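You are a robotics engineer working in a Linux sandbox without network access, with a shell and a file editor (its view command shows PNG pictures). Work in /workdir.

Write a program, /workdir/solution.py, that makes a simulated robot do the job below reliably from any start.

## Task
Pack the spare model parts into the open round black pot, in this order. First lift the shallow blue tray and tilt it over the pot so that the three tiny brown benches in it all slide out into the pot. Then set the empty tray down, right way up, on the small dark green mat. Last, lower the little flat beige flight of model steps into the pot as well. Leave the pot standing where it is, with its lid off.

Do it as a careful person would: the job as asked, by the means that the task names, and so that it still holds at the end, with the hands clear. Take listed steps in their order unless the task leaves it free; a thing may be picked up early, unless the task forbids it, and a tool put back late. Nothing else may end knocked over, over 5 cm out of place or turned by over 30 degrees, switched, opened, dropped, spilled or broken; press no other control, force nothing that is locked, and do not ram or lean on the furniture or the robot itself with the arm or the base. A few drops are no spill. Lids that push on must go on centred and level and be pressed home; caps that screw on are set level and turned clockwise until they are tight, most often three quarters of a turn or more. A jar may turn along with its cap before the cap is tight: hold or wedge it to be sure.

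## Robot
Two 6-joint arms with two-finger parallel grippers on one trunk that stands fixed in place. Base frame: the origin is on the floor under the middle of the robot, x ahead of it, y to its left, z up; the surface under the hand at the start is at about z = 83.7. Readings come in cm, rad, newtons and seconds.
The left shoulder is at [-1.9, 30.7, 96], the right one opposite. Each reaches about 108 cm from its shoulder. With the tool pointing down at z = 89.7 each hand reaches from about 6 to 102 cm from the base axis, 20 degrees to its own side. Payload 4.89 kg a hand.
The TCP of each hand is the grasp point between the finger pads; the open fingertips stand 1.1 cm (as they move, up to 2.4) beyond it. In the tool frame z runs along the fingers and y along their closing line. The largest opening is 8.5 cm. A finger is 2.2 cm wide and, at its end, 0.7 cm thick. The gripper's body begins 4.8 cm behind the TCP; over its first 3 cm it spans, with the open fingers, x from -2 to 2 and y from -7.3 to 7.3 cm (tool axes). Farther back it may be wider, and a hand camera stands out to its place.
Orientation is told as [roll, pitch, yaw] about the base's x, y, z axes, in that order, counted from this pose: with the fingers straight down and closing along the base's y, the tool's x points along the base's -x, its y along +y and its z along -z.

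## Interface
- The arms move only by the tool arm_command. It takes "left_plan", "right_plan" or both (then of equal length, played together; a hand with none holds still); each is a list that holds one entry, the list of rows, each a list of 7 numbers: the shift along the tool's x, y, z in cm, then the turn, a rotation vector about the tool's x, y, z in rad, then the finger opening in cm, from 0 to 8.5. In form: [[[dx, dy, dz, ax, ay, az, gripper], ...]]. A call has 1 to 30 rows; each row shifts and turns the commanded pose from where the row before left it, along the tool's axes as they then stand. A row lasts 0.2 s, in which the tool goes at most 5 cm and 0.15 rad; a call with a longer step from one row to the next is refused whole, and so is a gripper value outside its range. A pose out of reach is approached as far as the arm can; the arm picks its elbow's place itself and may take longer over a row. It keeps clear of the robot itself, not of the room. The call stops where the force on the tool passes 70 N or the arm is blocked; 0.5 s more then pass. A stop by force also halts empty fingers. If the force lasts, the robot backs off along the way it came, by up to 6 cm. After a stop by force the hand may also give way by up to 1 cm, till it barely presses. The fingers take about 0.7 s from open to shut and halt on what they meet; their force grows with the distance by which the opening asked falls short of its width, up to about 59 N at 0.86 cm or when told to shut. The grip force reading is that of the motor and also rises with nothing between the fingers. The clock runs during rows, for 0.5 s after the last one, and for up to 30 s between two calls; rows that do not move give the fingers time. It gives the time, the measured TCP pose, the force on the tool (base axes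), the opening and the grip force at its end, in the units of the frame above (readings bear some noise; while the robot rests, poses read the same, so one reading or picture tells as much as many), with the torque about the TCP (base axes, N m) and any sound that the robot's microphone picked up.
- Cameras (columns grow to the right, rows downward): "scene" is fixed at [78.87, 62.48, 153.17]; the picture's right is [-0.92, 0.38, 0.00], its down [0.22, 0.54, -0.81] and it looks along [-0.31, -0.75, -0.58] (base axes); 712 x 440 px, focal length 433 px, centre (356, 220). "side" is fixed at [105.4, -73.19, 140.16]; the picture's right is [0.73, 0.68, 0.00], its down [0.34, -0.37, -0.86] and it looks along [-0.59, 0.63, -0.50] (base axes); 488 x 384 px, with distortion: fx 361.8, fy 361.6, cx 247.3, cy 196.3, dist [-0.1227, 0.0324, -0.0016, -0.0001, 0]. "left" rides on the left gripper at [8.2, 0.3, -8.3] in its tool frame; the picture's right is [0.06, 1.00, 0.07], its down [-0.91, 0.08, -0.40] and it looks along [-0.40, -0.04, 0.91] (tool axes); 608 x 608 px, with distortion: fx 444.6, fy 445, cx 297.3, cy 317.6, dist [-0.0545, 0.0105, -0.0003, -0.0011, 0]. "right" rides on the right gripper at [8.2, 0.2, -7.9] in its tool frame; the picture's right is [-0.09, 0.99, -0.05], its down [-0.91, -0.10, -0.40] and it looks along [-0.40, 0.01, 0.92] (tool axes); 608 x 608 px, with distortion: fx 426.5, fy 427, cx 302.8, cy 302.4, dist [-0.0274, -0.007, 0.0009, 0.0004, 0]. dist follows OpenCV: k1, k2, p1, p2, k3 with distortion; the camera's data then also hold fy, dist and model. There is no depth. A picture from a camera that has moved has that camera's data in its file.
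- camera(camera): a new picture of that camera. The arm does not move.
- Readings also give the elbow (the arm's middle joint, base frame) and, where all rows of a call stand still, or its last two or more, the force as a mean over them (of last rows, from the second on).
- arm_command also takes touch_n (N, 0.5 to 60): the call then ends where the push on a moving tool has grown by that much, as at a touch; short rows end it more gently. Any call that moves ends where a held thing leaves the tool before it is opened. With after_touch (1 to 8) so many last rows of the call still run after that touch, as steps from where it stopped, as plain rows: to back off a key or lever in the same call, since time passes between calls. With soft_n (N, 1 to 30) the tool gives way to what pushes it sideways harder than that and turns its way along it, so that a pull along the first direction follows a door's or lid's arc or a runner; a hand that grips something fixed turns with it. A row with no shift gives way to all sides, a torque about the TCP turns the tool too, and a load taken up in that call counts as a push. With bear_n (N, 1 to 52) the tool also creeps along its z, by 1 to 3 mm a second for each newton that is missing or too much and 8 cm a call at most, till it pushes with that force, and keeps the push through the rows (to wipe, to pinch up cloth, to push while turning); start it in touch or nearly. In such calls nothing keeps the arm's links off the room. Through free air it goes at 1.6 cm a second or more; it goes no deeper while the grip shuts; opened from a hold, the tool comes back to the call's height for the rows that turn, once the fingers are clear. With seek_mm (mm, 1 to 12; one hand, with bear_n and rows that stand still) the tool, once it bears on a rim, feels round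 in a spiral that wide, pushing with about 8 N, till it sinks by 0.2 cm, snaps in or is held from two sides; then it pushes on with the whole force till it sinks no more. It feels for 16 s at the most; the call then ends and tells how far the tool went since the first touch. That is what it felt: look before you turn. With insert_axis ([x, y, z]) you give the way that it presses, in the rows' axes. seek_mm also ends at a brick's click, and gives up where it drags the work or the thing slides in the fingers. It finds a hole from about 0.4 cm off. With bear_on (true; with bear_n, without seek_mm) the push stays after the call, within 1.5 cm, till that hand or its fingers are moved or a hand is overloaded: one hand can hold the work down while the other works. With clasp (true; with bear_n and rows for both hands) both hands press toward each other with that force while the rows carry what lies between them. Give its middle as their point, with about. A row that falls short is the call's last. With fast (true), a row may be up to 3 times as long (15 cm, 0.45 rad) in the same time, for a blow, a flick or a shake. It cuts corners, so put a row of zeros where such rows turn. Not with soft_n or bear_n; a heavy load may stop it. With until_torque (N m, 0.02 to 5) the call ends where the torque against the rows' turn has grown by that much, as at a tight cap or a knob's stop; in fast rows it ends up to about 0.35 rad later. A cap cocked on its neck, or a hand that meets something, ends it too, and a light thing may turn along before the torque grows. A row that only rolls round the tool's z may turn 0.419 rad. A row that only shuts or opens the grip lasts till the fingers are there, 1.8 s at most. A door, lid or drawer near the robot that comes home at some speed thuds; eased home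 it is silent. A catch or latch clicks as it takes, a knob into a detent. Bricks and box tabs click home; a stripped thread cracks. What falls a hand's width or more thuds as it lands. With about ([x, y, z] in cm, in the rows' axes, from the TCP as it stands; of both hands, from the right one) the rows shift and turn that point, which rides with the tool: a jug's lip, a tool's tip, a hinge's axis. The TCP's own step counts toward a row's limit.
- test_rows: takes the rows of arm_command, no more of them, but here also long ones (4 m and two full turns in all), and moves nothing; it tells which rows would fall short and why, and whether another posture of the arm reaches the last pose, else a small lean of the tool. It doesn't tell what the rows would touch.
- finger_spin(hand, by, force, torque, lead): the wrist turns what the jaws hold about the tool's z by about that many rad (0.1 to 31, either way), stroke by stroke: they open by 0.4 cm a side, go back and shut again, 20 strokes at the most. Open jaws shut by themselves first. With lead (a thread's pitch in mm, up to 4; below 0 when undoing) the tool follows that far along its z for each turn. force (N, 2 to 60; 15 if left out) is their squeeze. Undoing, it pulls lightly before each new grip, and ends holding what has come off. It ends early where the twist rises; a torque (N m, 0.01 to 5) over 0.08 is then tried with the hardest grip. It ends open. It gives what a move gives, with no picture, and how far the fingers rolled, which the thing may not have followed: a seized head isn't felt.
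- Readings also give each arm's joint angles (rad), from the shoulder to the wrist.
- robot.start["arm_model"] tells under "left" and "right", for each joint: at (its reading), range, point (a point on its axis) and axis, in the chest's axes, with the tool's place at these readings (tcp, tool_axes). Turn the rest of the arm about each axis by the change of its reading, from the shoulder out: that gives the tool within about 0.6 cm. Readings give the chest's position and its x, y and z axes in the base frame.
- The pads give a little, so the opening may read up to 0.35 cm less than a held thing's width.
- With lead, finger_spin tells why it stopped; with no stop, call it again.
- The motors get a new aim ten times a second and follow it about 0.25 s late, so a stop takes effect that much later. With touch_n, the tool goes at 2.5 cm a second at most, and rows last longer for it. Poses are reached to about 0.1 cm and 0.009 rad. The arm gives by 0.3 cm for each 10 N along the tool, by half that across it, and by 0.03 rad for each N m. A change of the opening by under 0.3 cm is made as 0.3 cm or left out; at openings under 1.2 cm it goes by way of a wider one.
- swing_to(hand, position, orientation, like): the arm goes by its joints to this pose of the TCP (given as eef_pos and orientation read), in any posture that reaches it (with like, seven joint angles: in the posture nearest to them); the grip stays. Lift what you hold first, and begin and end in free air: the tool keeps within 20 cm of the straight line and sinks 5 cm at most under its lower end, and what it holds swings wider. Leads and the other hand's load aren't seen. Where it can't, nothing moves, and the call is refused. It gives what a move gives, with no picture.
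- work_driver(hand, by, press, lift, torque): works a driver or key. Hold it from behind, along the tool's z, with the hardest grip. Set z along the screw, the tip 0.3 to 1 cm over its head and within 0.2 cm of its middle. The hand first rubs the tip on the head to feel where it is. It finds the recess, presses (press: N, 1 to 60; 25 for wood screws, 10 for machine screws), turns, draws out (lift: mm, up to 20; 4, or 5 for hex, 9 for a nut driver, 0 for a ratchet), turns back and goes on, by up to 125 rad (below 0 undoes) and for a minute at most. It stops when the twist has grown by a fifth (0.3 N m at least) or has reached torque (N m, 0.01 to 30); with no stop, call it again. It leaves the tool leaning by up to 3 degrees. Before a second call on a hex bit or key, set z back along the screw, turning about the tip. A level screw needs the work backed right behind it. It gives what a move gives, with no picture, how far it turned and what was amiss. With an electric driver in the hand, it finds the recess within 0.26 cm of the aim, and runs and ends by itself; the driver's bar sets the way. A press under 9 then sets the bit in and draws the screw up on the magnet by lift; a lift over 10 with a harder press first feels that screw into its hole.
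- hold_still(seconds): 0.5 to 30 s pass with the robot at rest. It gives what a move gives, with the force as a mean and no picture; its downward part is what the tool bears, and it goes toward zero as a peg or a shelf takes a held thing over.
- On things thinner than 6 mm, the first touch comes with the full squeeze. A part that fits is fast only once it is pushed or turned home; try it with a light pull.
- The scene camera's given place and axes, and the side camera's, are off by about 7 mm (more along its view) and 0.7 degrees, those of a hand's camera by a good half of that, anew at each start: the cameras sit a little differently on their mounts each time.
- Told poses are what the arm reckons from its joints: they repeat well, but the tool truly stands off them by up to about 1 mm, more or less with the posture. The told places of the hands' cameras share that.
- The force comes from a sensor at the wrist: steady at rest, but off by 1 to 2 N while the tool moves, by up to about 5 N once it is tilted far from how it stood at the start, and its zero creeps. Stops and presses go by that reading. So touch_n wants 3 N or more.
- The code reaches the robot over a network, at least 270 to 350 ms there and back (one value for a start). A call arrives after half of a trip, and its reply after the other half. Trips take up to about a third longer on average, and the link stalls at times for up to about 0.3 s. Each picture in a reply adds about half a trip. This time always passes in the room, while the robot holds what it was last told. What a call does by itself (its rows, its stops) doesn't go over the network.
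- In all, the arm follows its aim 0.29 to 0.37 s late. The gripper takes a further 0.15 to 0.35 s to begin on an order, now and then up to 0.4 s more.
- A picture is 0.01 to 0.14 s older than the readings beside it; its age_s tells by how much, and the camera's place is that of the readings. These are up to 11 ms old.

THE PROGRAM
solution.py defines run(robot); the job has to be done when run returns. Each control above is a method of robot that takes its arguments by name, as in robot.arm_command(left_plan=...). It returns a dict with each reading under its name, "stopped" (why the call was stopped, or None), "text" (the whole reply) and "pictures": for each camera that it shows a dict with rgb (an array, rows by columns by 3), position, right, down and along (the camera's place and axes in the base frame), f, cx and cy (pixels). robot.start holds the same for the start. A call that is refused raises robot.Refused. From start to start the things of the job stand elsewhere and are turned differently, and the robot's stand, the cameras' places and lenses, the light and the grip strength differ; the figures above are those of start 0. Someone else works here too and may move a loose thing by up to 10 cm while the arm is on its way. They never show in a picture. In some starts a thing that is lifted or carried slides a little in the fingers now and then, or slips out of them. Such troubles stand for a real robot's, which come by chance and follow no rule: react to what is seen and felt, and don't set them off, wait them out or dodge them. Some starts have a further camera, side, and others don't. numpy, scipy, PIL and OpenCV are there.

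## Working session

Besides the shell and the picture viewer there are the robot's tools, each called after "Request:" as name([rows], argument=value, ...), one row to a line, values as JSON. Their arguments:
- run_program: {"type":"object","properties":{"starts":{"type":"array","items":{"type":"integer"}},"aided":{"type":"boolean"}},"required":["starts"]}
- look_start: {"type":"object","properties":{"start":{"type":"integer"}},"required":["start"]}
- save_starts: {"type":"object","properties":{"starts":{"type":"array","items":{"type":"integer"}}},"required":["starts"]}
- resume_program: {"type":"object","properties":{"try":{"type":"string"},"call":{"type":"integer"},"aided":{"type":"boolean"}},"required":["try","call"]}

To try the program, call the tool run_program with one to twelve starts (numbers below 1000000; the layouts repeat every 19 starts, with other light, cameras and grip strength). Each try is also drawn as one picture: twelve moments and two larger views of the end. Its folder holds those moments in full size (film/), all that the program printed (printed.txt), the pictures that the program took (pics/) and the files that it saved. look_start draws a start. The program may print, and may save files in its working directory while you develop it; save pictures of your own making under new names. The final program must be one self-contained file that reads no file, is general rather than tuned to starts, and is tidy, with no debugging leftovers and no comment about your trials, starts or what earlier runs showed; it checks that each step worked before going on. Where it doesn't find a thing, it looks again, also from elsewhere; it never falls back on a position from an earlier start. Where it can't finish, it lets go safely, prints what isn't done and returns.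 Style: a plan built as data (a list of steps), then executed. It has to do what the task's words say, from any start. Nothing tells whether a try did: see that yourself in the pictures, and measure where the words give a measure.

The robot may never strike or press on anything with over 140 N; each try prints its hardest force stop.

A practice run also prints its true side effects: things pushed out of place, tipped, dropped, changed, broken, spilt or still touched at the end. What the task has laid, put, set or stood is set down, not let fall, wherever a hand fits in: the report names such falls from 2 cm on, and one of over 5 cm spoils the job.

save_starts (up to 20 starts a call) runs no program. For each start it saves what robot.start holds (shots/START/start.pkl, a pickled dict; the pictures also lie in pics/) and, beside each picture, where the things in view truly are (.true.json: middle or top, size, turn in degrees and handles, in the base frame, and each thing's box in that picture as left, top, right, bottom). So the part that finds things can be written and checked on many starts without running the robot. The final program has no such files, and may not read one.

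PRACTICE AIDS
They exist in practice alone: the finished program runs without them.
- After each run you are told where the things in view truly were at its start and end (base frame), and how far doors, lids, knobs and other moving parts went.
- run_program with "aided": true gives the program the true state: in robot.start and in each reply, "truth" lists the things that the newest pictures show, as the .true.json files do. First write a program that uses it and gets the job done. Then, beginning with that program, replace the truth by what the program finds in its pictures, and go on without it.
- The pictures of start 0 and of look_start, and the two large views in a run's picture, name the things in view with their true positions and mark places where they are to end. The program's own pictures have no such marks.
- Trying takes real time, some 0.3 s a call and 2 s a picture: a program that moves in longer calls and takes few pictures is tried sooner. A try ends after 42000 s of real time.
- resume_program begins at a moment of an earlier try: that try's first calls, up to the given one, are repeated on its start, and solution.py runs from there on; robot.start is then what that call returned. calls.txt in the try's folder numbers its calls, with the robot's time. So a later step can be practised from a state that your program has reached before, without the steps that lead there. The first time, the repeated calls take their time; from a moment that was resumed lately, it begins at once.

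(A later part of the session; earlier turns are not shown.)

```bash
cd /workdir && cat src/d_robot.py src/e_scene.py
```

```text
# --------------------------------------------------------------------------------------- robot

class Setback(Exception):
    """A step did not go as it should; it may be tried again."""


class Slipped(Setback):
    """What the hand held is no longer in it."""


class FellShort(Setback):
    """The arm could not follow a move to its end."""


class Arm:
    """Kinematics of one arm, to tell beforehand what it reaches and where its links will be."""

    def __init__(self, model, chest):
        self.used = [i for i, axis in enumerate(model["axis"]) if np.linalg.norm(axis) > 0.5]
        self.at, self.range, axes, points = (np.array(model[key], float)[self.used]
                                             for key in ("at", "range", "axis", "point"))
        self.axes = axes / np.linalg.norm(axes, axis=1, keepdims=True) @ chest.R.T
        self.points = chest.place(points)
        axes = Rotation.from_matrix(np.array(model["tool_axes"], float).T).as_matrix()
        self.tool = chest @ Pose(np.array(model["tcp"], float), axes)

    def outward(self, point):
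        """The heading in which the arm stretches to reach a point."""
        return heading_of(point - self.points[0])

    def forward(self, q):
        p, R, points, axes = np.zeros(3), np.eye(3), [], []
        for axis, point, angle in zip(self.axes, self.points, q - self.at):
            points.append(p + R @ point)
            axes.append(R @ axis)
            R = R @ cv2.Rodrigues(axis * angle)[0]
            p = points[-1] - R @ point
        return Pose(p, R) @ self.tool, np.array(points), np.array(axes)

    def solve(self, pose, q):
        """Joint angles near `q` that give the pose with room to spare, or None."""
        for _ in range(40):
            tool, points, axes = self.forward(q)
            error = np.concatenate([(pose.p - tool.p) / 30, Rotation.from_matrix(pose.R @ tool.R.T).as_rotvec()])
            if np.abs(error).max() < 1e-3:
                within = np.all(q > self.range[:, 0] + 0.08) and np.all(q < self.range[:, 1] - 0.08)
                return q if within and q[2] > 0.25 and abs(np.sin(q[4])) > 0.25 else None
            J = np.vstack([np.cross(axes, tool.p - points).T / 30, axes.T])
            step = np.linalg.solve(J.T @ J + 1e-3 * np.eye(6), J.T @ error)
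            q = q + step * min(1.0, 0.35 / np.abs(step).max())
        return None

    def follow(self, poses, q):
        """Joint angles for each of the poses in turn, or None if one is out of reach."""
        path = []
        for pose in poses:
            q = self.solve(pose, q)
            if q is None:
                return None
            path.append(q)
        return path

    def limbs(self, q):
        """Forearm, wrist, hand and camera as (end, end, radius)."""
        tool, points, _ = self.forward(q)
        wrist, back, palm, stem, lens = tool.place([[0, 0, -24], [0, 0, -26], [0, 0, -10], [-2, 0, -11], [8, 0, -10]])
        return [(points[2], points[3], 5.5), (points[3], points[4], 5.5), (points[4], wrist, 5.5),
                (back, palm, 4.5), (stem, lens, 3.2)]

    def spheres(self, q):
        limbs = self.limbs(q) + [(*self.forward(q)[0].place([[0, -4, -2], [0, 4, -2]]), 4.0)]
        return np.array([[*(a + t * (b - a)), r] for a, b, r in limbs for t in np.linspace(0, 1, 5)])

    def wrist_height(self, q):
        """The lowest point of the wrist, which hangs under the hand when that is level."""
        return self.forward(q)[1][3:5, 2].min() - 5.0


def between(a, b, count):
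    turning = Rotation.from_matrix(a.R.T @ b.R).as_rotvec()
    return [Pose(a.p + t * (b.p - a.p), a.R @ Rotation.from_rotvec(t * turning).as_matrix())
            for t in np.arange(1, count + 1) / count]


def subdivided(start, poses, stride, twist):
    steps = []
    for a, b in zip([start, *poses], poses):
        distance, angle = a.apart(b)
        steps += between(a, b, max(1, int(np.ceil(max(distance / stride, angle / twist)))))
    return steps


class Rig:
    """The robot's controls, in terms of poses and views."""

    def __init__(self, robot):
        self.robot = robot
        self.reading = robot.start
        chest = Pose(np.array(robot.start["chest position"], float), np.array(robot.start["chest axes"], float).T)
        self.arms = {hand: Arm(robot.start["arm_model"][hand], chest) for hand in HANDS}
        self.opening = {hand: WIDE_OPEN for hand in HANDS}
        self.corrections, self.gains = {}, {}
        pictures = robot.start.get("pictures", {})
        self.first_views = [self.view(hand, pictures[hand]) if hand in pictures else self.look(hand) for hand in HANDS]
        self.mounts = {view.name: self.pose(view.name).inverse() @ view.told for view in self.first_views}

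    def pose(self, hand):
        axes = Rotation.from_euler("xyz", self.reading[hand + "_orientation"]).as_matrix() @ tool_axes(0)
        return Pose(np.array(self.reading[hand + "_eef_pos"], float), axes)

    def joints(self, hand):
        return np.array(self.reading[hand + "_joint angles"], float)[self.arms[hand].used]

    def gap(self, hand):
        return float(self.reading[hand + "_finger_gap"])

    def look(self, hand):
        return self.view(hand, self.robot.camera(camera=hand)["pictures"][hand])

    def view(self, name, picture):
        view = View(name, picture)
        for hand in HANDS:
            for part in hand_parts(self.gap(hand)):
                view.hide(self.pose(hand).place(part), 22 if hand == name else 8)
        ball = np.vstack([ring(np.sqrt(1 - z * z), z, 10) for z in (-0.95, -0.6, 0, 0.6, 0.95)])
        for a, b, radius in self.arms[OTHER[name]].limbs(self.joints(OTHER[name])):
            view.hide(np.vstack([a + radius * ball, b + radius * ball]), 4)
        return self.develop(view) if self.corrections else view

    def develop(self, view):
        view.pose = view.told @ self.corrections[view.name]
        view.maps = colour_maps(view, self.gains[view.name])
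        return view

    def look_pose(self, hand, target, distance, heading, slant):
        """The pose from which the camera sees `target` clear of the fingers, `slant` off the vertical."""
        mount = self.mounts[hand]
        axes = tool_axes(heading, slant + 7 - np.degrees(np.arcsin(-mount.R[0, 2])))
        sight = np.sin(np.radians(slant)) * direction(heading) - np.cos(np.radians(slant)) * UP
        return Pose(target - distance * sight - axes @ mount.p, axes)

    def in_sight(self, hand, pose, target):
        """Whether the other arm stays out of the line from the camera, with the hand at this pose, to the target."""
        lens = (pose @ self.mounts[hand]).p
        line = lens + np.linspace(0, 0.7, 20)[:, None] * (target - lens)
        other = self.arms[OTHER[hand]].spheres(self.joints(OTHER[hand]))
        return bool((np.linalg.norm(line[:, None] - other[:, :3], axis=2) > other[:, 3]).all())

    def above(self, hand, height):
        """The hand's pose raised to at least this height, and drawn in as far as it takes to reach that."""
        here = self.pose(hand)
        up, outward = here.at_height(max(here.p[2], height)), direction(self.arms[hand].outward(here.p))
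        poses = (up.shifted(-by * outward) for by in range(16))
        return next((pose for pose in poses if self.reaches(hand, [pose])), up)

    def route(self, hand, goal, height):
        """Up to `height`, across and down again, turning the way round that the wrist allows."""
        start, outward = self.pose(hand), self.arms[hand].outward
        first, last = (outward(pose.p) + wrap(tool_heading(pose) - outward(pose.p)) for pose in (start, goal))
        up, over = self.above(hand, height), goal.at_height(max(goal.p[2], height))
        turned = Pose(over.p, turn(UP, first - last) @ over.R)
        across = [Pose(pose.p, turn(UP, (last - first) * (i + 1) / 4) @ pose.R)
                  for i, pose in enumerate(between(up, turned, 4))]
        return [up, *across, goal]

    def reaches(self, hand, poses):
        """The joint angles along the poses from where the hand is, or None."""
        return self.arms[hand].follow(poses, self.joints(hand))

    def allows(self, hand, poses):
        """Whether the robot, which keeps clear of itself, would follow the poses as it stands now."""
        try:
            return "fall short" not in self.robot.test_rows(**{hand + "_plan": [self.rows(hand, poses)]})["text"]
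        except self.robot.Refused:
            return False

    def clearance(self, hand, path):
        """How near an arm comes to the other one on a path of joint angles."""
        other = self.arms[OTHER[hand]].spheres(self.joints(OTHER[hand]))
        own = np.vstack([self.arms[hand].spheres(q) for q in path])
        return float((np.linalg.norm(own[:, None, :3] - other[:, :3], axis=2) - own[:, 3:] - other[:, 3]).min())

    def command(self, rows, **options):
        try:
            self.reading = self.robot.arm_command(**{hand + "_plan": [plan] for hand, plan in rows.items()}, **options)
        except self.robot.Refused as refusal:
            raise Setback(f"a move was refused: {refusal}") from None
        stopped = self.reading["stopped"] or ""
        if "left the tool" in stopped:
            raise Slipped("it slipped out of the fingers")
        return stopped

    def rows(self, hand, steps):
        changes = [a.inverse() @ b for a, b in zip([self.pose(hand), *steps], steps)]
        return [[*map(float, c.p), *map(float, Rotation.from_matrix(c.R).as_rotvec()), self.opening[hand]]
                for c in changes]

    def move(self, hand, poses, stride=3.5, twist=7.5, opening=None, **options):
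        """Go through the poses, `stride` cm and `twist` degrees a row. True if a touch (touch_n) ended it."""
        if opening is not None:
            self.opening[hand] = float(np.clip(opening, 0, WIDE_OPEN))
        rows = self.rows(hand, subdivided(self.pose(hand), poses, stride, twist))
        for i in range(0, len(rows), 30):
            stopped = self.command({hand: rows[i:i + 30]}, **options)
            if stopped and "touch_n" in options and "blocked" not in stopped:
                return True
            if stopped:
                raise Setback(stopped)
        if not self.pose(hand).near(poses[-1], 1.0, 3.5):
            raise FellShort(f"the {hand} hand fell short of its goal")
        return False

    def feel_down(self, hand, goal, stride, touch_n):
        """Sink to a pose, and up to 1 cm past it, until a touch. Gives how far above the pose that was.

        The force reading is noisy in motion, so an early touch counts only once it repeats.
        """
        heights = [np.inf]
        for _ in range(4):
            self.move(hand, [goal.raised(-1.0)], stride=stride, touch_n=touch_n)
            heights.append(self.pose(hand).p[2] - goal.p[2])
            if heights[-1] < 0.5 or heights[-2] - heights[-1] < 0.3:
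                break
        return heights[-1]

    def move_both(self, goals):
        count = max(len(subdivided(self.pose(hand), [goal], 3.5, 7.5)) for hand, goal in goals.items())
        rows = {hand: self.rows(hand, between(self.pose(hand), goal, count)) for hand, goal in goals.items()}
        for i in range(0, count, 30):
            stopped = self.command({hand: plan[i:i + 30] for hand, plan in rows.items()})
            if stopped:
                raise Setback(stopped)

    def grip(self, hand, opening, rows=2):
        """Set the fingers with the hand at rest; gives the gap that they end at."""
        self.opening[hand] = float(np.clip(opening, 0, WIDE_OPEN))
        self.command({hand: [[0.0] * 6 + [self.opening[hand]]] * rows})
        return self.gap(hand)


# --------------------------------------------------------------------------------------- scene

NEEDED = (TRAY, POT, MAT, STEPS)
TRAVEL_HEIGHT = 17.0

# A sweep aims both cameras so far ahead and to the side, from such a distance and from several sides.
SWEEPS = ((66, 21, 40), (58, 42, 46), (50, 20, 46))
SWEEP_SIDES = ((0, 10), (65, 28), (0, 40), (-65, 28))

# Ways of looking at a point: distance, heading (toward the other hand's side), slant off the vertical.
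FROM_NEAR = ((25, 0, 16), (28, 40, 25), (36, 40, 40))
FROM_NEAR_MAT = ((30, 0, 14), (32, 30, 24), (38, 40, 40))
FROM_OVERHEAD = ((24, 0, 3), (26, 20, 12), (28, 40, 22))
FROM_ABOVE = ((40, 30, 14), (42, 60, 24), (46, 70, 42))
FROM_HIGH = ((38, 0, 4), *FROM_ABOVE)
FROM_ASIDE = ((44, 70, 40), (50, 70, 45))
FROM_BEHIND = ((42, -10, 35), (50, 20, 45))
FROM_AFAR = ((50, 40, 50), (60, 70, 55), (60, 95, 50), (65, 40, 58), (75, 60, 60))


class Scene:
    """What the robot has seen of the table and the things on it, and how it moves about to see more."""

    def __init__(self, rig):
        self.rig = rig
        self.things, self.sizes, self.first_views = {}, {}, []
        self.table = min(rig.pose(hand).p[2] for hand in HANDS) - 36
        self.measured = False

    def resting(self, but=None):
        return [thing for kind, thing in self.things.items() if kind is not but and not thing.held]

    def room(self, points, but):
        """How near the points come to the other things on the table."""
        return min((thing.distance(points).min() - thing.kind.fringe for thing in self.resting(but)), default=np.inf)

    def rest(self, hand):
        """Take an empty hand out of the way, back beside its own shoulder."""
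        rig = self.rig
        goal = Pose(at_height(rig.arms[hand].points[0] + [34, 0, 0], self.table + 36), tool_axes(0))
        rig.move(hand, rig.route(hand, goal, self.table + TRAVEL_HEIGHT))

    def make_way(self, hand, path):
        if self.rig.clearance(hand, path) < 1.5:
            self.rest(OTHER[hand])

    def travel(self, hand, goal, height=TRAVEL_HEIGHT, **how):
        rig = self.rig
        poses = rig.route(hand, goal, self.table + height)
        path = rig.reaches(hand, poses)
        if path is None:
            raise Setback(f"the {hand} hand cannot get there")
        self.make_way(hand, path)
        rig.move(hand, poses, **how)

    def aim(self, hand, target, ways):
        """Point a hand's camera at the target in the first of the ways that is open to it, if any is."""
        rig = self.rig
        for distance, heading, slant in (*ways, *FROM_AFAR):
            goal = rig.look_pose(hand, target, distance, -SIDE[hand] * heading, slant)
            if not rig.in_sight(hand, goal, target):
                continue
            if rig.pose(hand).near(goal, 2.0, 5.0):
                return
            poses = rig.route(hand, goal, self.table + TRAVEL_HEIGHT)
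            path = rig.reaches(hand, poses)
            clear = path and rig.clearance(hand, path) > min(2.0, rig.clearance(hand, path[:1]) - 0.5)
            if clear and rig.allows(hand, poses):
                rig.move(hand, poses, opening=WIDE_OPEN)
                return

    def look_at(self, hand, target, ways):
        self.aim(hand, target, ways)
        return self.rig.look(hand)

    def sweep(self, hands, ahead, aside, distance):
        rig, views = self.rig, []
        targets = {hand: np.array([ahead, SIDE[hand] * aside, self.table]) for hand in hands}
        if len(hands) == 1 or self.measured:
            for hand, target in targets.items():
                views += [self.look_at(hand, target, [(distance, *side)]) for side in SWEEP_SIDES]
                self.rest(hand)
            return views
        for side in SWEEP_SIDES:
            goals = {hand: rig.look_pose(hand, target, distance, *side) for hand, target in targets.items()}
            rig.move_both({hand: goal if rig.reaches(hand, [goal]) else rig.pose(hand) for hand, goal in goals.items()})
            views += [rig.look(hand) for hand in hands]
        return views

    def measure(self, views):
        """Calibrate the cameras and find the table's height from these views."""
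        rig, pairs = self.rig, match_views(views)
        rig.corrections = calibrate(pairs)
        rig.gains = {hand: grey_gains([view for view in views if view.name == hand]) for hand in HANDS}
        for view in views:
            rig.develop(view)
        table = table_height(pairs)
        if table is not None:
            self.table, self.measured = table, True

    def matches(self, kind, views, centre, extent):
        """What the views show that could be this thing, in any of the postures that it can lie in."""
        found = []
        for posture in POSTURES.get(kind, (kind,)):
            size = np.sort(self.sizes[kind])[np.argsort(np.argsort(posture.size))] if kind in self.sizes else None
            found += search(posture, views, centre, extent, size)
        return sorted(found, key=lambda thing: -thing.score)

    def survey(self, hands):
        """Look the table over with the free hands until all that is needed has been found."""
        views = [] if self.measured else list(self.rig.first_views)
        missing, best = [kind for kind in (*NEEDED, LID) if kind not in self.things], {}
        for sweep in SWEEPS:
            views += self.sweep(hands, *sweep)
            if not self.measured:
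                self.measure(views)
            if self.measured:
                found = {kind: self.matches(kind, views, np.array([66, 0, self.table]), (40, 72)) for kind in missing}
                best = {kind: things[0] for kind, things in found.items() if things}
                if all(kind is LID or kind in best and best[kind].score > 0.55 for kind in missing):
                    break
        self.things.update(best)
        self.sizes.update({kind: thing.size for kind, thing in best.items()})
        self.first_views = self.first_views or [view.without(self.resting(MAT)) for view in views]
        lost = [kind.name for kind in NEEDED if kind not in self.things]
        if lost:
            raise Setback("not found: " + ", ".join(lost))

    def unhidden(self, kind, views):
        """The views without what stands in front of a thing."""
        thing = self.things[kind]
        others = [other for other in self.things.values() if other is not thing and other.kind is not MAT]

        def depth(view, of):
            return np.linalg.norm(of.middle - view.pose.p)

        return [view.without([other for other in others if kind is MAT or depth(view, other) < depth(view, thing)])
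                for view in views]

    def update(self, kind, views):
        """Bring a resting thing's place up to date from the views. False if they do not show it."""
        old = self.things[kind]
        views = self.unhidden(kind, views)
        best = fit_either_way(old, views, RESTING)
        if not best.sure or best.support < 0.75:
            centre = at_height(old.pose.p, self.table)
            best = max([best, *self.matches(kind, views, centre, (22, 22))], key=lambda thing: thing.sure * thing.score)
        if best.sure:
            self.things[kind] = best
        return best.sure

    def remeasure(self, kind, view):
        """Take a thing's length and width from a near view, if that shows it well."""
        thing = fit_either_way(self.things[kind], self.unhidden(kind, [view]), REMEASURED)
        if thing.seen > 0.6 and thing.support > 0.85 and np.all(np.abs(thing.size - self.things[kind].size) < 0.5):
            self.things[kind], self.sizes[kind] = thing, thing.size

    def strays(self, views, centre):
        """The benches on the table: things like them amid wood, where the first views showed nothing brown."""
        def amid_wood(bench):
            wood, seen = Chart(bench.pose.p, (2.5, 2.5)).of("wood", views)
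            return wood.sum() > 0.65 * seen.sum()

        views = [view.without(self.resting(MAT)) for view in views]
        return [bench for bench in search(BENCH, views, centre, (25, 35), BENCH.size, most=8)
                if bench.score > 0.5 and amid_wood(bench) and judged(bench, self.first_views).fill < 0.1]

    def find(self, kind, hand, views):
        """Where a resting thing is now; if the views do not show it, `hand` looks again from elsewhere."""
        looks = iter((FROM_ABOVE, FROM_ASIDE, FROM_BEHIND))
        while not self.update(kind, views):
            ways = next(looks, None)
            if ways is None:
                del self.things[kind]
                raise Setback(f"lost sight of the {kind.name}")
            views = [*views, self.look_at(hand, self.things[kind].middle, ways)]
        return self.things[kind]
```

```bash
cd /workdir && sed -n 1,300p src/f_job.py
```

```text
# ------------------------------------------------------------------------------------ handling

TRAY_FLOOR, TRAY_WALL = 0.4, 0.3
POT_FLOOR, POT_MOUTH, POT_RIM = 0.45, 0.417, 0.43
PINCH_LEANS = (46, 41, 35, 25)
STEPS_PLAY = 1.4
DEEPEST_IN_POT = 1.5
ROOM_ENOUGH = 0.4
TILTS, HALFWAY = np.arange(0, 128, 7.5), 10
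PADS = Pose(np.array([0.0, 0.0, 1.5]), np.eye(3))


@dataclass(frozen=True)
class Grasp:
    """A tool pose, the opening with which the fingers come to it, and the width that they then close on."""
    pose: Pose
    opening: float
    width: float

    def points(self):
        return self.pose.place(hand_points(self.opening))


def pinches(tray, hand, lean):
    """Grasps with the fingers astride the tray's end wall and a corner of them on its floor.

    The hand leans forward, so that rolling the wrist can later turn the tray past the upright.
    """
    heading = wrap(tray.pose.yaw + 90 + 30 * SIDE[hand], 180) - 30 * SIDE[hand]
    axes = tool_axes(heading, lean)
    for (opening, inset), along in itertools.product(((2.0, 0.0), (1.4, 0.15)), (-0.8, 1.0, 2.4)):
        corner = turn(UP, heading) @ [along, SIDE[hand] * ((tray.size[0] - TRAY_WALL) / 2 - inset), TRAY_FLOOR]
        tcp = tray.pose.p + corner - axes @ [PAD_HALF_WIDTH, 0, tip_reach(opening)]
        yield Grasp(Pose(tcp, axes), opening, TRAY_WALL)


def straddles(steps, outward):
    """Upright grasps with a fingertip on the table at each long side of the steps, near their far end."""
    length, width, _ = steps.size
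    along, opening = outward + wrap(steps.pose.yaw - outward, 180), width + STEPS_PLAY
    for heading in (along, along + 180):
        tips = steps.pose.p + (length / 2 - 1.15) * direction(heading)
        yield Grasp(Pose(tips + tip_reach(opening) * UP, tool_axes(heading)), opening, width)


def presses(steps, pot, outward):
    """Shut fingertips on top of the steps, with the flat of the hand toward the pot, to slide them away from it."""
    for along in (0, -0.33, 0.33):
        tips = steps.points(np.array([along, 0, 0.7]))
        away = heading_of(tips - pot.middle)
        tcp = tips + 0.7 * direction(away) + tip_reach(0) * UP
        yield Grasp(Pose(tcp, tool_axes(outward + wrap(away - outward, 180))), 0.0, 0.0)


def pouring(tray, grip, pot, heading, tilt):
    """The tool pose that tips the tray toward its far corner, which stays low over the pot's middle."""
    tool = grip.inverse()
    away = np.array([-np.sign(tool.p[0]), np.sign(tool.R[1, 2]), 0])
    lip = away * (tray.size / 2 - 0.4) + tray.size[2] * UP
    downhill = away * direction(np.interp(tilt, (70, 105), (28, 52)))
    tipped = turn(np.cross(UP, downhill), tilt)
    swing = turn(UP, heading - heading_of(tipped @ tool.R[:, 2]))
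    pose = Pose(pot.top - swing @ (downhill + tipped @ lip), swing @ tipped)
    rim = pot.points(ring(POT_RIM, 1))
    height = 6.0
    while height > 0 and replace(tray, pose=pose.raised(height - 0.1)).distance(rim).min() > 1.2:
        height -= 0.1
    return pose.raised(height) @ tool


def lowered(body, pot, heading, lean):
    """The tool pose that centres the fingers and what they hold in the pot, its free end on the floor."""
    axes = tool_axes(heading, lean)
    outline = np.vstack([body, *finger_ends(np.ptp(body[:, 1]) + 0.4)]) @ axes.T
    centre, _ = cv2.minEnclosingCircle(outline[:, :2].astype(np.float32))
    return Pose(pot.pose.p + POT_FLOOR * UP - at_height(centre, outline[:, 2].min()), axes)


def lowering(body, pot, heading):
    """The fingers are too short for the pot, so they lean until the free end reaches its floor.

    Gives that pose, and a flatter one to go on to as far as the rim allows.
    """
    leans = (lean for lean in range(12, 33) if lowered(body, pot, heading, lean).p[2] > pot.top[2] - DEEPEST_IN_POT)
    lean = next(leans, 33)
    return lowered(body, pot, heading, lean), lowered(body, pot, heading, lean - 12)


def benches_in(tray, view):
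    """Whether the view shows anything brown on the tray's floor."""
    x, y = np.mgrid[-0.45:0.45:60j, -0.43:0.43:40j]
    floor = tray.points(np.stack([x, y, np.full_like(x, 0.3)], -1))
    brown = view.sees(floor) & (sample(view.maps["brown"], view.project(floor)) > 0.4)
    return bool(brown.mean() > 0.005)


def steps_in(pot, view):
    """Whether the view shows something pale of about the steps' size through the pot's mouth."""
    mouth = (view.silhouette(pot.points(ring(0.9 * POT_MOUTH, 1))) & view.free) > 0
    return bool(mouth.any() and view.maps["pale"][mouth].mean() > 0.14)


def lies_on(thing, mat):
    local = mat.pose.inverse().place(thing.points())
    return bool(np.all(np.abs(local[:, :2]) < mat.size[:2] / 2 + 0.4))


class Job:
    """The steps of the job. Each one checks its own outcome and raises Setback if that is not as it should be."""

    def __init__(self, robot):
        self.rig = Rig(robot)
        self.scene = Scene(self.rig)
        self.things = self.scene.things
        self.hand = self.load = self.grip = self.free_place = self.pot_poured_at = None
        self.blocked = []
        self.pourings = self.descents = 0
        self.poured = self.tray_on_mat = self.none_astray = False
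        self.steps_in_pot = self.inspected = self.hands_clear = False

    # ---- what the hand holds

    def take(self, hand, kind):
        self.hand, self.load = hand, kind
        self.grip = self.rig.pose(hand).inverse() @ self.things[kind].pose

    def held(self):
        """The load where the hand now has it."""
        self.things[self.load] = replace(self.things[self.load], pose=self.rig.pose(self.hand) @ self.grip, held=True)
        return self.things[self.load]

    def release(self, z):
        """Note that the load has left the hand and lies under it at this height."""
        thing = self.held()
        level = Pose(at_height(thing.middle, z), turn(UP, thing.pose.yaw))
        self.things[self.load] = replace(thing, pose=level, held=False)
        self.load = None

    def feel_load(self):
        if self.rig.gap(self.hand) < self.rig.opening[self.hand] + (0.1 if self.load is TRAY else 0.3):
            raise Slipped("the fingers have closed on nothing")

    def check_load(self, *others):
        """See how the load sits in the fingers; gives the holding hand's picture and the others."""
        self.feel_load()
        views = [self.rig.look(self.hand), *others]
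        tool = self.rig.pose(self.hand)
        thing = fit(self.held(), self.scene.unhidden(self.load, views), PINCHED, tool @ PADS)
        if thing.sure:
            self.grip = tool.inverse() @ thing.pose
            self.held()
        return views

    def watch(self, target, ways=FROM_ASIDE):
        return self.scene.look_at(OTHER[self.hand], target, ways)

    def watch_pot(self):
        """See where the pot stands and how the load sits. Near the pot, it has to be seen."""
        pot = self.things[POT]
        own, other = self.check_load(self.watch(pot.top + 2 * UP))
        seen = self.scene.update(POT, [other] if self.load is TRAY else [own, other])
        if not seen and flat_distance(self.held().middle, pot.middle) < 13:
            self.scene.find(POT, OTHER[self.hand], [other])

    def carry_height(self, *axes):
        """The height of the TCP over the table at which the load, turned in any of these ways, clears the pot."""
        body = self.things[self.load].at(self.grip)
        pot_height = self.things[POT].size[2] if POT in self.things else 1.2 * POT.size[2]
        return pot_height + 2.4 - min((body @ R[2]).min() for R in axes)

    def carry(self, goal, height=None):
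        """Bring the load straight over the goal."""
        height = height or self.carry_height(self.rig.pose(self.hand).R, goal.R)
        self.scene.travel(self.hand, goal.at_height(self.scene.table + height), height, stride=2.2, twist=5.0)
        self.feel_load()

    def set_down(self, place):
        """Lower the load to this pose until it touches, let go of it and draw back."""
        rig, hand = self.rig, self.hand
        goal = place @ self.grip.inverse()
        rig.move(hand, [goal.at_height(rig.pose(hand).p[2]), goal.raised(2.5)], stride=1.5)
        short = rig.feel_down(hand, goal, stride=0.2, touch_n=3.5)
        self.feel_load()
        if not -0.9 < short < 1.5:
            raise Setback(f"the {self.load.name} did not come to rest at the right height")
        self.release(place.p[2])
        rig.grip(hand, rig.gap(hand) + 1.35)
        here = rig.pose(hand)
        back = here.shifted(-6 * direction(tool_heading(here))).at_height(self.scene.table + TRAVEL_HEIGHT)
        rig.move(hand, [here.raised(4.5), back], stride=1.5)

    def put_aside(self):
        """Set the load down on the bare table, where the tray first stood."""
        tool = self.grip.inverse()
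        place = Pose(self.free_place, turn(UP, -tool_heading(tool)))
        self.carry(place @ tool)
        self.set_down(place)

    # ---- reaching for things

    def hands_for(self, kind):
        """First the hand on the side away from the pot, which leaves the other one room to watch."""
        aside = self.things[POT].middle[1] - self.things[kind].middle[1]
        return sorted(HANDS, key=lambda hand: SIDE[hand] * aside)

    def choose(self, hand, kind):
        """The first grasp within reach, preferring those that were not blocked before and leave room to other things."""
        rig, scene, thing = self.rig, self.scene, self.things[kind]
        outward = rig.arms[hand].outward(thing.middle)
        if kind is TRAY:
            groups = [pinches(thing, hand, lean) for lean in PINCH_LEANS]
        else:
            groups = [[*straddles(thing, outward), *presses(thing, self.things[POT], outward)]]
        for group in groups:
            room = {grasp: min(scene.room(grasp.points(), kind), ROOM_ENOUGH) for grasp in group}
            blocks = {grasp: sum(grasp.pose.near(pose, 1.0, 10.0) for pose in self.blocked) for grasp in room}
            for grasp in sorted(room, key=lambda grasp: (blocks[grasp], -room[grasp])):
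                way = rig.route(hand, grasp.pose, scene.table + TRAVEL_HEIGHT)
                if room[grasp] > ROOM_ENOUGH - POT.fringe and rig.reaches(hand, way):
                    return grasp
        return None

    def hover(self, hand, kind, grasp, height):
        """Bring the fingers to this height over a grasp; where other things stand near, by feel."""
        goal, tight = grasp.pose.raised(height), self.scene.room(grasp.points(), kind) < ROOM_ENOUGH
        self.scene.travel(hand, goal.raised(6) if tight else goal, 13.0, opening=grasp.opening, stride=2.5)
        if tight and self.rig.move(hand, [goal], stride=0.5, touch_n=4.5):
            self.blocked.append(grasp.pose)
            raise Setback(f"there is no room for the hand beside the {kind.name}")

    def approach(self, hand, kind, height):
        """Hover over a grasp until the thing is still seen under it, then feel down to it. Gives the grasp."""
        rig, scene = self.rig, self.scene
        scene.find(kind, hand, [scene.look_at(hand, self.things[kind].middle, FROM_NEAR)])
        for _ in range(4):
            grasp = self.choose(hand, kind)
            if grasp is None:
                raise Setback(f"the {hand} hand cannot reach the {kind.name}")
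            if not rig.pose(hand).near(grasp.pose.raised(height), 0.6, 4.0):
                self.hover(hand, kind, grasp, height)
                scene.find(kind, hand, [rig.look(each) for each in HANDS])
                continue
            rig.move(hand, [grasp.pose.raised(height - 0.5)], stride=0.5, opening=grasp.opening)
            if abs(rig.feel_down(hand, grasp.pose, stride=0.25, touch_n=3.5)) > 0.7:
                self.blocked.append(grasp.pose)
                raise Setback(f"the fingers did not come down beside the {kind.name} as they should")
            return grasp
        raise Setback(f"the hand did not settle over the {kind.name}")

    # ---- the tray

    def pour_paths(self, hand, grip, first=0):
        """The ways of pouring within the arm's reach, from TILTS[first] on, as (way there, poses, joint angles).

        Where the wrist would come near the table, the tray is held higher by that much.
        """
        rig, arm, table = self.rig, self.rig.arms[hand], self.scene.table
        tray, pot = self.things[TRAY], self.things[POT]
        headings = [arm.outward(pot.middle) + SIDE[hand] * offset for offset in (12, 0, 24, -12, 36, -24)]
        if first:
            headings = [heading_of(rig.pose(hand).R[:, 2])]
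        for heading in headings:
            poses = [pouring(tray, grip, pot, heading, tilt) for tilt in TILTS[first:]]
            lead = [] if first else rig.route(hand, poses[0], table + 12)[:-1]
            joints = rig.reaches(hand, lead + poses)
            if joints:
                lifts = [max(0.0, table + 1.8 - arm.wrist_height(q)) for q in joints[len(lead):]]
                if max(lifts[:-1]) < 3.0:
                    yield lead, [pose.raised(lift) for pose, lift in zip(poses, lifts)], joints

    def tray_hand(self):
        """A hand that reaches the tray and can do the pouring."""
        tray = self.things[TRAY]
        for hand in self.hands_for(TRAY):
            grasp = self.choose(hand, TRAY)
            if grasp and (self.poured or any(self.pour_paths(hand, grasp.pose.inverse() @ tray.pose))):
                return hand
        raise Setback("neither arm can bring the tray over the pot")

    def lift_tray(self):
        rig = self.rig
        hand = self.hand = self.tray_hand()
        self.scene.update(TRAY, [self.watch(self.things[TRAY].top + 3 * UP)])
        self.approach(hand, TRAY, 3.5)
        if self.free_place is None:
            self.free_place = self.things[TRAY].pose.p
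        rig.move(hand, [rig.pose(hand).raised(0.15)])
        if not 0.12 < rig.grip(hand, 0) < 0.8:
            raise Setback("the fingers did not close on the tray's wall")
        self.take(hand, TRAY)
        self.tray_on_mat = False
        here = rig.pose(hand)
        rig.move(hand, [here.at_height(self.scene.table + self.carry_height(here.R))], stride=1.5)
        self.check_load(rig.look(OTHER[hand]))

    def check_bite(self, least):
        """Put the tray down for a new grip if the fingers have too little of its wall left between them."""
        corner = self.grip.inverse().place([PAD_HALF_WIDTH, 0, tip_reach(TRAY_WALL)])
        if self.things[TRAY].size[2] - corner[2] < least:
            self.put_aside()
```

```bash
cd /workdir && sed -n 301,600p src/f_job.py; cat dev/tail.py dev/build.py
```

```text
            raise Setback("the tray had slid too far in the fingers")

    def pour_path(self, first):
        for lead, poses, joints in self.pour_paths(self.hand, self.grip, first):
            self.scene.make_way(self.hand, joints)
            spare = [] if first else [poses[-1] @ poses[-2].inverse() @ poses[-1]]
            if self.rig.allows(self.hand, lead + poses + spare):
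                return poses
        if not first:
            self.put_aside()
        raise Setback("the arm cannot pour from here")

    def aim_pour(self, first):
        """Look at the pot and the tray until the tray, tipped by TILTS[first], is over the pot. Gives the way on."""
        rig, hand = self.rig, self.hand
        for _ in range(4):
            self.watch_pot()
            if not first:
                self.check_bite(1.2)
            poses, here = self.pour_path(first), rig.pose(hand)
            if here.over(poses[0]):
                return poses
            if first:
                rig.move(hand, [here.raised(4), poses[0].raised(4)], stride=1.5, twist=4.0)
            else:
                self.carry(poses[0])
        raise Setback("the pot does not stay put")

    def level_tray(self):
        """Tip the tray back until it is level, drawing it away from the pot once nothing can fall out of it."""
        here, tray, pot = self.rig.pose(self.hand), self.held(), self.pot_poured_at
        if tray.pose.tilt > 25:
            tilts = [tray.pose.tilt, *TILTS[TILTS < tray.pose.tilt - 4][::-1]]
            poses = [pouring(tray, self.grip, pot, heading_of(here.R[:, 2]), tilt) for tilt in tilts]
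            away = direction(heading_of((poses[-1] @ self.grip).p - pot.middle))
            poses = [pose.shifted(here.p - poses[0].p + UP + np.interp(tilt, (45, 85), (7, 0)) * away)
                     for tilt, pose in zip(tilts, poses)]
            self.rig.move(self.hand, poses[1:], stride=3.5, twist=8.0)

    def pour(self):
        rig, hand = self.rig, self.hand
        for first, last in ((0, HALFWAY), (HALFWAY, len(TILTS))):
            poses = self.aim_pour(first)
            self.pot_poured_at = self.things[POT]
            rig.move(hand, poses[:last - first + 1], stride=1.5, twist=3.5)
        self.pourings += 1
        if self.pourings > 1:
            rig.move(hand, [poses[-1].raised(1.5), poses[-1]] * 4)
        rig.grip(hand, 0, rows=3)
        self.level_tray()
        views = self.check_load(self.watch(self.held().middle, FROM_ABOVE))
        if benches_in(self.held(), views[1]):
            raise Setback("a bench is still in the tray")
        self.poured = True

    def place_on_mat(self):
        mat, tool = self.things[MAT], self.grip.inverse()
        heading = wrap(mat.pose.yaw + 90 + 30 * SIDE[self.hand], 180) - 30 * SIDE[self.hand]
        return Pose(at_height(mat.middle, self.scene.table + MAT.size[2]), turn(UP, heading - tool_heading(tool)))

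    def set_tray_on_mat(self):
        hand = self.hand
        self.check_bite(0.9)
        self.carry((self.place_on_mat() @ self.grip.inverse()).shifted(-7 * direction(0)))
        self.scene.find(MAT, OTHER[hand], self.check_load(self.watch(self.things[MAT].top + 3 * UP)))
        self.set_down(self.place_on_mat())
        self.check_tray(hand, [self.rig.look(OTHER[hand])])

    def check_tray(self, hand, views):
        views = [self.scene.look_at(hand, self.things[TRAY].middle, FROM_NEAR_MAT), *views]
        tray = self.scene.find(TRAY, hand, views)
        self.scene.update(MAT, views)
        self.poured = not any(benches_in(tray, view) for view in views)
        self.tray_on_mat = self.poured and lies_on(tray, self.things[MAT])
        if not self.tray_on_mat:
            raise Setback("the tray does not lie empty on the mat")

    def check_spill(self):
        """Look down on both sides of the pot for benches that missed it."""
        scene, pot = self.scene, self.things[POT].pose.p
        aside = 8 * direction(heading_of(self.free_place - pot))
        scene.rest(OTHER[self.hand])
        views = [scene.look_at(self.hand, target, FROM_HIGH) for target in (pot - aside / 2, pot + aside)]
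        self.none_astray = not scene.strays(views, pot + aside)
        if not self.none_astray:
            raise Setback("a bench lies on the table")

    # ---- the steps

    def into_pot(self, hand, grip, spare=0.0):
        """The poses for lowering the steps into the pot, at the first heading with reach to spare; or None."""
        rig, pot = self.rig, self.things[POT]
        outward = rig.arms[hand].outward(pot.middle)
        for offset in (8, -10, 25):
            poses = lowering(self.things[STEPS].at(grip), pot, outward + SIDE[hand] * offset)
            way = [*rig.route(hand, poses[0], self.scene.table + 15), poses[1], poses[1].raised(3)]
            if rig.reaches(hand, [pose.shifted(spare * direction(outward)) for pose in way]):
                return poses
        return None

    def steps_hand(self):
        """A hand that reaches both the steps and the pot, else one that reaches the steps."""
        steps = self.things[STEPS].pose
        grasps = {hand: self.choose(hand, STEPS) for hand in self.hands_for(STEPS)}
        hands = [hand for hand, grasp in grasps.items() if grasp]
        if not hands:
            raise Setback("the steps are out of reach")
        able = (hand for hand in hands if self.into_pot(hand, grasps[hand].pose.inverse() @ steps, spare=2.0))
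        return next(able, hands[0])

    def slide_steps(self):
        """With the fingertips on the steps, draw them toward the free place, but no nearer to anything else."""
        rig, scene, hand, steps = self.rig, self.scene, self.hand, self.things[STEPS]
        toward, room = heading_of(self.free_place - steps.middle), scene.room(steps.middle[None], STEPS)
        shifts = [7 * direction(toward + by) for by in sorted(range(-165, 181, 15), key=abs)]
        shift = max(shifts, key=lambda by: min(scene.room(steps.middle + np.linspace(0, by, 9), STEPS), room - 0.02))
        rig.move(hand, [rig.pose(hand).shifted(shift)], stride=0.4, bear_n=5.0)
        self.things[STEPS] = replace(steps, pose=steps.pose.shifted(shift))

    def lift_steps(self):
        rig, scene = self.rig, self.scene
        hand = self.hand = self.steps_hand()
        grasp = self.approach(hand, STEPS, self.things[STEPS].size[2] + 1.2)
        if not grasp.opening:
            self.slide_steps()
            raise Setback("the steps first had to be slid out of a tight spot")
        before, view = self.things[STEPS], rig.look(hand)
        if not scene.update(STEPS, [view]) or flat_distance(before.middle, self.things[STEPS].middle) > 0.8:
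            raise Setback("the steps are no longer between the fingers")
        scene.remeasure(STEPS, view)
        rig.move(hand, [rig.pose(hand).raised(tip_reach(grasp.width) - tip_reach(grasp.opening))])
        if abs(rig.grip(hand, grasp.width - 0.9) - grasp.width) > 0.5:
            raise Setback("the fingers did not close on the steps")
        scene.update(STEPS, [rig.look(hand)])
        self.take(hand, STEPS)
        rig.move(hand, [rig.pose(hand).raised(3.0)], stride=1.0)
        self.check_load()

    def bring_steps_near(self):
        """Carry steps from afar as far as the free place, low over the table if the way is clear."""
        steps, pot, place = self.held(), self.things[POT], self.free_place
        if flat_distance(steps.middle, pot.middle) > flat_distance(place, pot.middle) + 8:
            clear = self.scene.room(np.linspace(steps.pose.p, place, 20), STEPS) > 5
            self.carry(Pose(place, tool_axes(self.rig.arms[self.hand].outward(place))), 6.5 if clear else None)

    def aim_steps(self):
        """Look at the pot and the steps until these hang over its middle. Gives the poses for lowering them."""
        rig, hand = self.rig, self.hand
        for _ in range(4):
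            self.watch_pot()
            poses = self.into_pot(hand, self.grip)
            if poses is None:
                self.put_aside()
                raise Setback("the pot is out of this arm's reach")
            if rig.pose(hand).over(poses[0]):
                return poses
            self.carry(poses[0])
        raise Setback("the pot does not stay put")

    def lower_steps(self):
        rig, hand = self.rig, self.hand
        self.bring_steps_near()
        steep, flat = self.aim_steps()
        clear = steep.raised(self.things[POT].size[2] + 0.8)
        rig.move(hand, [clear], stride=1.0, twist=4.0)
        short = rig.feel_down(hand, steep, stride=0.35, touch_n=4.0)
        self.feel_load()
        self.descents += 1
        if short > (1.8 if self.descents < 3 else 2.8):
            rig.move(hand, [clear], stride=1.0)
            raise Setback("the steps met something above the pot's floor")
        with suppress(FellShort):
            if not rig.move(hand, [flat.raised(short + 0.1)], twist=1.0, touch_n=4.0):
                rig.move(hand, [flat.raised(-0.5)], stride=0.2, touch_n=4.0)
        self.release(self.scene.table + POT_FLOOR)
        self.steps_in_pot = True
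        rig.grip(hand, rig.gap(hand) + 0.45, rows=4)
        rig.move(hand, [rig.pose(hand).raised(3.0)], stride=0.6)
        rig.move(hand, [rig.above(hand, self.scene.table + TRAVEL_HEIGHT)], stride=1.2)

    # ---- beginning, end and setbacks

    def survey(self):
        self.scene.survey([hand for hand in HANDS if not (self.load and hand == self.hand)])

    def inspect(self):
        """Look into the pot for the steps, and once more at the tray."""
        scene = self.scene
        hand = self.hand = max(HANDS, key=lambda hand: SIDE[hand] * self.things[POT].middle[1])
        scene.rest(OTHER[hand])
        views = (scene.look_at(hand, self.things[POT].top, ways) for ways in (FROM_OVERHEAD, FROM_ABOVE))
        self.steps_in_pot = any(steps_in(scene.find(POT, hand, [view]), view) for view in views)
        if not self.steps_in_pot:
            raise Setback("the steps are not to be seen in the pot")
        self.check_tray(hand, [])
        self.inspected = True

    def withdraw(self):
        for hand in HANDS:
            self.scene.rest(hand)
        self.hands_clear = True

    def recover(self, setback):
        """Get into a state from which the plan can go on."""
        rig, hand = self.rig, self.hand
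        if self.load and isinstance(setback, Slipped):
            if self.load is STEPS and (pot := self.things.get(POT)):
                self.steps_in_pot = flat_distance(self.held().middle, pot.middle) < pot.size[0]
            self.release(self.scene.table)
        if self.load is TRAY:
            self.level_tray()
        if hand:
            if not self.load:
                rig.grip(hand, max(rig.gap(hand) + 0.5, 1.4))
            rig.move(hand, [rig.above(hand, self.scene.table + 14)], stride=1.5)

    def give_up(self):
        """Set down what is held and draw back, as far as that can still be done."""
        for _ in range(2):
            with suppress(Exception):
                if self.load:
                    self.put_aside()
        with suppress(Exception):
            self.withdraw()


# ---------------------------------------------------------------------------------------- plan

@dataclass(frozen=True)
class Step:
    """`act` does it and `done` tells whether that is so; the rest of the plan needs it only if it is `vital`."""
    name: str
    act: Callable
    done: Callable
    attempts: int
    vital: bool = True


PLAN = [
    Step("find the things", Job.survey, lambda job: all(kind in job.things for kind in NEEDED), 4),
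    Step("lift the tray", Job.lift_tray, lambda job: job.load is TRAY or job.tray_on_mat, 14),
    Step("pour the benches into the pot", Job.pour, lambda job: job.poured, 10),
    Step("set the tray on the mat", Job.set_tray_on_mat, lambda job: job.tray_on_mat, 10),
    Step("leave no bench beside the pot", Job.check_spill, lambda job: job.none_astray, 1, vital=False),
    Step("lift the steps", Job.lift_steps, lambda job: job.load is STEPS or job.steps_in_pot, 14),
    Step("lower the steps into the pot", Job.lower_steps, lambda job: job.steps_in_pot, 12),
    Step("check the result", Job.inspect, lambda job: job.inspected, 6),
    Step("draw the hands back", Job.withdraw, lambda job: job.hands_clear, 3),
]


def execute(plan, job):
    """Keep doing the first step that is not done, so that a lost grip leads back to taking hold again."""
    left = {step: step.attempts for step in plan}
    while True:
        step = next((step for step in plan if not step.done(job) and (step.vital or left[step])), None)
        if step is None or not left[step]:
            return
        left[step] -= 1
        try:
            step.act(job)
        except Exception as trouble:
            print(f"{step.name}: {trouble}")
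            with suppress(Exception):
                job.recover(trouble)


def run(robot):
    job = Job(robot)
    execute(PLAN, job)
    if not job.hands_clear:
        job.give_up()
    undone = [step.name for step in PLAN if not step.done(job)]
    print("not done: " + "; ".join(undone) if undone else "done")


# ---- DEV ONLY
import sys as _sys, pickle as _pickle, time as _time, traceback as _tb
np.set_printoptions(precision=2, suppress=True, linewidth=200)
_LOG = []
def _log(*a): _LOG.append(' '.join(str(x) for x in a))
def _th(t): return '%s p%s yaw %.1f tilt %.1f size%s sup %.2f fill %.2f seen %.2f' % (t.kind.name, t.middle, t.pose.yaw, t.pose.tilt, t.size, t.support, t.fill, t.seen)
class _Rec:
    def __init__(s, r):
        s.r = r; s.start = r.start; s.Refused = r.Refused; s.n = 0; s.calls = [('start', None, s.strip(r.start))]
    def strip(s, o):
        o = dict(o); o['pictures'] = {k: {a: b for a, b in p.items() if a != 'rgb'} for k, p in o.get('pictures', {}).items()}; return o
    def camera(s, **k):
        o = s.r.camera(**k); s.n += 1; s.calls.append(('camera', k, s.strip(o))); _log('   [%d] pic' % s.n, k['camera']); return o
    def test_rows(s, **k):
        o = s.r.test_rows(**k); s.n += 1; s.calls.append(('test', k, s.strip(o)))
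        if 'every' not in o['text']: _log('   [%d] test' % s.n, o['text'][:110])
        return o
    def arm_command(s, **k):
        o = s.r.arm_command(**k); s.n += 1; s.calls.append(('arm', k, s.strip(o)))
        for h in HANDS:
            if h + '_plan' in k:
                _log('   [%d] t%.0f' % (s.n, o['t']), h, len(k[h + '_plan'][0]), np.array(o[h + '_eef_pos']), np.degrees(o[h + '_orientation']).round(0), 'F', np.array(o[h + '_wrist_force']), 'gap', o[h + '_finger_gap'], (o['stopped'] or '')[20:62], [l for l in o['text'].split('\n') if not l.startswith(('left_', 'right_', 't:', 'chest', 'stopped', 'left joints', 'right joints'))] or '')
        return o
def _wrap(owner, name, show):
    f = getattr(owner, name) if owner else globals()[name]
    def g(*a, **k):
        r = f(*a, **k); m = show(r, *a, **k)
        if m: _log(m)
        return r
    if owner: setattr(owner, name, g)
    else: globals()[name] = g
_wrap(Scene, 'update', lambda r, s, kind, views: ' update %s %s' % (r, _th(s.things[kind])))
_wrap(Scene, 'survey', lambda r, s, *a: ' table %.2f\n  ' % s.table + '\n  '.join(_th(t) for t in s.things.values()))
_wrap(Scene, 'rest', lambda r, s, h: ' rest ' + h)
_wrap(None, 'fit', lambda r, t, v, fr, *a, **k: t.held and ' held moved %s %.1fdeg %s' % (r.middle - t.middle, r.pose.apart(t.pose)[1], _th(r)))
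_wrap(None, 'benches_in', lambda r, *a: ' benches_in %s' % r)
_wrap(None, 'steps_in', lambda r, *a: ' steps_in %s' % r)
def _act(st, job):
    _log('==', st.name)
    try: st.act(job)
    except Setback: raise
    except Exception: _log(_tb.format_exc()); print('BUG'); raise
_wrap(Scene, 'strays', lambda r, *a: ' strays %s' % [_th(t) for t in r])
_recover = Job.recover
def _recover2(job, s):
    try: _recover(job, s)
    except Exception: _log('in recover', _tb.format_exc()); raise
Job.recover = _recover2
_run = run
def run(robot):
    import builtins
    rec = _Rec(robot); t0 = _time.process_time()
    globals()['print'] = lambda *a: (builtins.print(*a), _log('PRINT', *a))
    for i, st in enumerate(PLAN):
        PLAN[i] = replace(st, act=(lambda st: lambda job: _act(st, job))(st))
    try: _run(rec)
    except Exception: _log(_tb.format_exc()); raise
    finally:
        _log('cpu', _time.process_time() - t0)
        open('log.txt', 'w').write('\n'.join(_LOG) + '\n'); _pickle.dump(rec.calls, open('calls.pkl', 'wb'))
import glob,sys
src=''.join(open(f).read() for f in sorted(glob.glob('/workdir/src/*.py')))
if 'final' not in sys.argv:
    src+=open('/workdir/dev/tail.py').read()
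    for f in sys.argv[1:]: src+=open(f).read()
open('/workdir/solution.py','w').write(src)
compile(src,'solution.py','exec'); print(len(src.split('\n')),'lines')
```

Request:
run_program(starts=[60])

```text
start 60: the program ran to its end; ended at 204 s after 110 calls; force stops 0; side effects: none; picture: runs/028_start60/film.png
truly, at the start (base frame, cm): parts tray middle [60.0, 5.2, 85.5], turned -85.0 degrees; airbrush cleaning pot middle [56.7, -11.5, 87.8], turned -72.0 degrees; model waiting bench middle [58.5, 5.1, 85.2], turned -85.0 degrees; model waiting bench middle [61.5, 5.4, 85.2], turned -85.0 degrees; model waiting bench middle [60.0, 5.2, 85.2], turned -85.0 degrees; small craft mat middle [82.8, -0.7, 84.5], turned -85.0 degrees; model entrance steps middle [60.6, 17.4, 84.8], turned -84.0 degrees; cleaning pot lid middle [66.3, -39.3, 89.0], turned -85.0 degrees
truly, at the end (base frame, cm): parts tray middle [82.7, -0.9, 85.9], turned -85.0 degrees; airbrush cleaning pot middle [56.7, -11.5, 87.8], turned -72.0 degrees; model waiting bench middle [59.7, -9.0, 85.0], turned 90.0 degrees; model waiting bench middle [57.7, -9.1, 84.9], turned -57.0 degrees; model waiting bench middle [57.1, -7.3, 85.0], turned -136.0 degrees; small craft mat middle [82.8, -0.7, 84.5], turned -85.0 degrees; model entrance steps middle [57.9, -11.4, 85.8], turned -32.0 degrees; cleaning pot lid middle [66.3, -39.3, 89.0], turned -85.0 degrees
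truly, parts that move: magnifier turns from -5 (shut) to 95 (open) degrees: -0.2 at the start, -0.3 to -0.2 on the way, -0.3 at the end; magnifier wing nut turns from -180 (shut) to 90 (open) degrees: 0 at the start, 0 to 0 on the way, 0 at the end; spare-clamp wing nut turns from -180 (shut) to 90 (open) degrees: 0 at the start, 0 to 0 on the way, 0 at the end; spare clamp pin turns from -50 (shut) to 50 (open) degrees: -0 at the start, -0 to -0 on the way, -0 at the end; stand cross bar turns from -60 (shut) to 60 (open) degrees: 0 at the start, 0 to 0 on the way, 0 at the end; clip wing nut turns from -180 (shut) to 90 (open) degrees: 0 at the start, 0 to 0 on the way, 0 at the end; clip arm turns from -60 (shut) to 60 (open) degrees: -0 at the start, -0 to -0 on the way, -0 at the end; crocodile clip turns from 0 (shut) to 26 (open) degrees: -0.1 at the start, -0.1 to -0.1 on the way, -0.1 at the end
done
```

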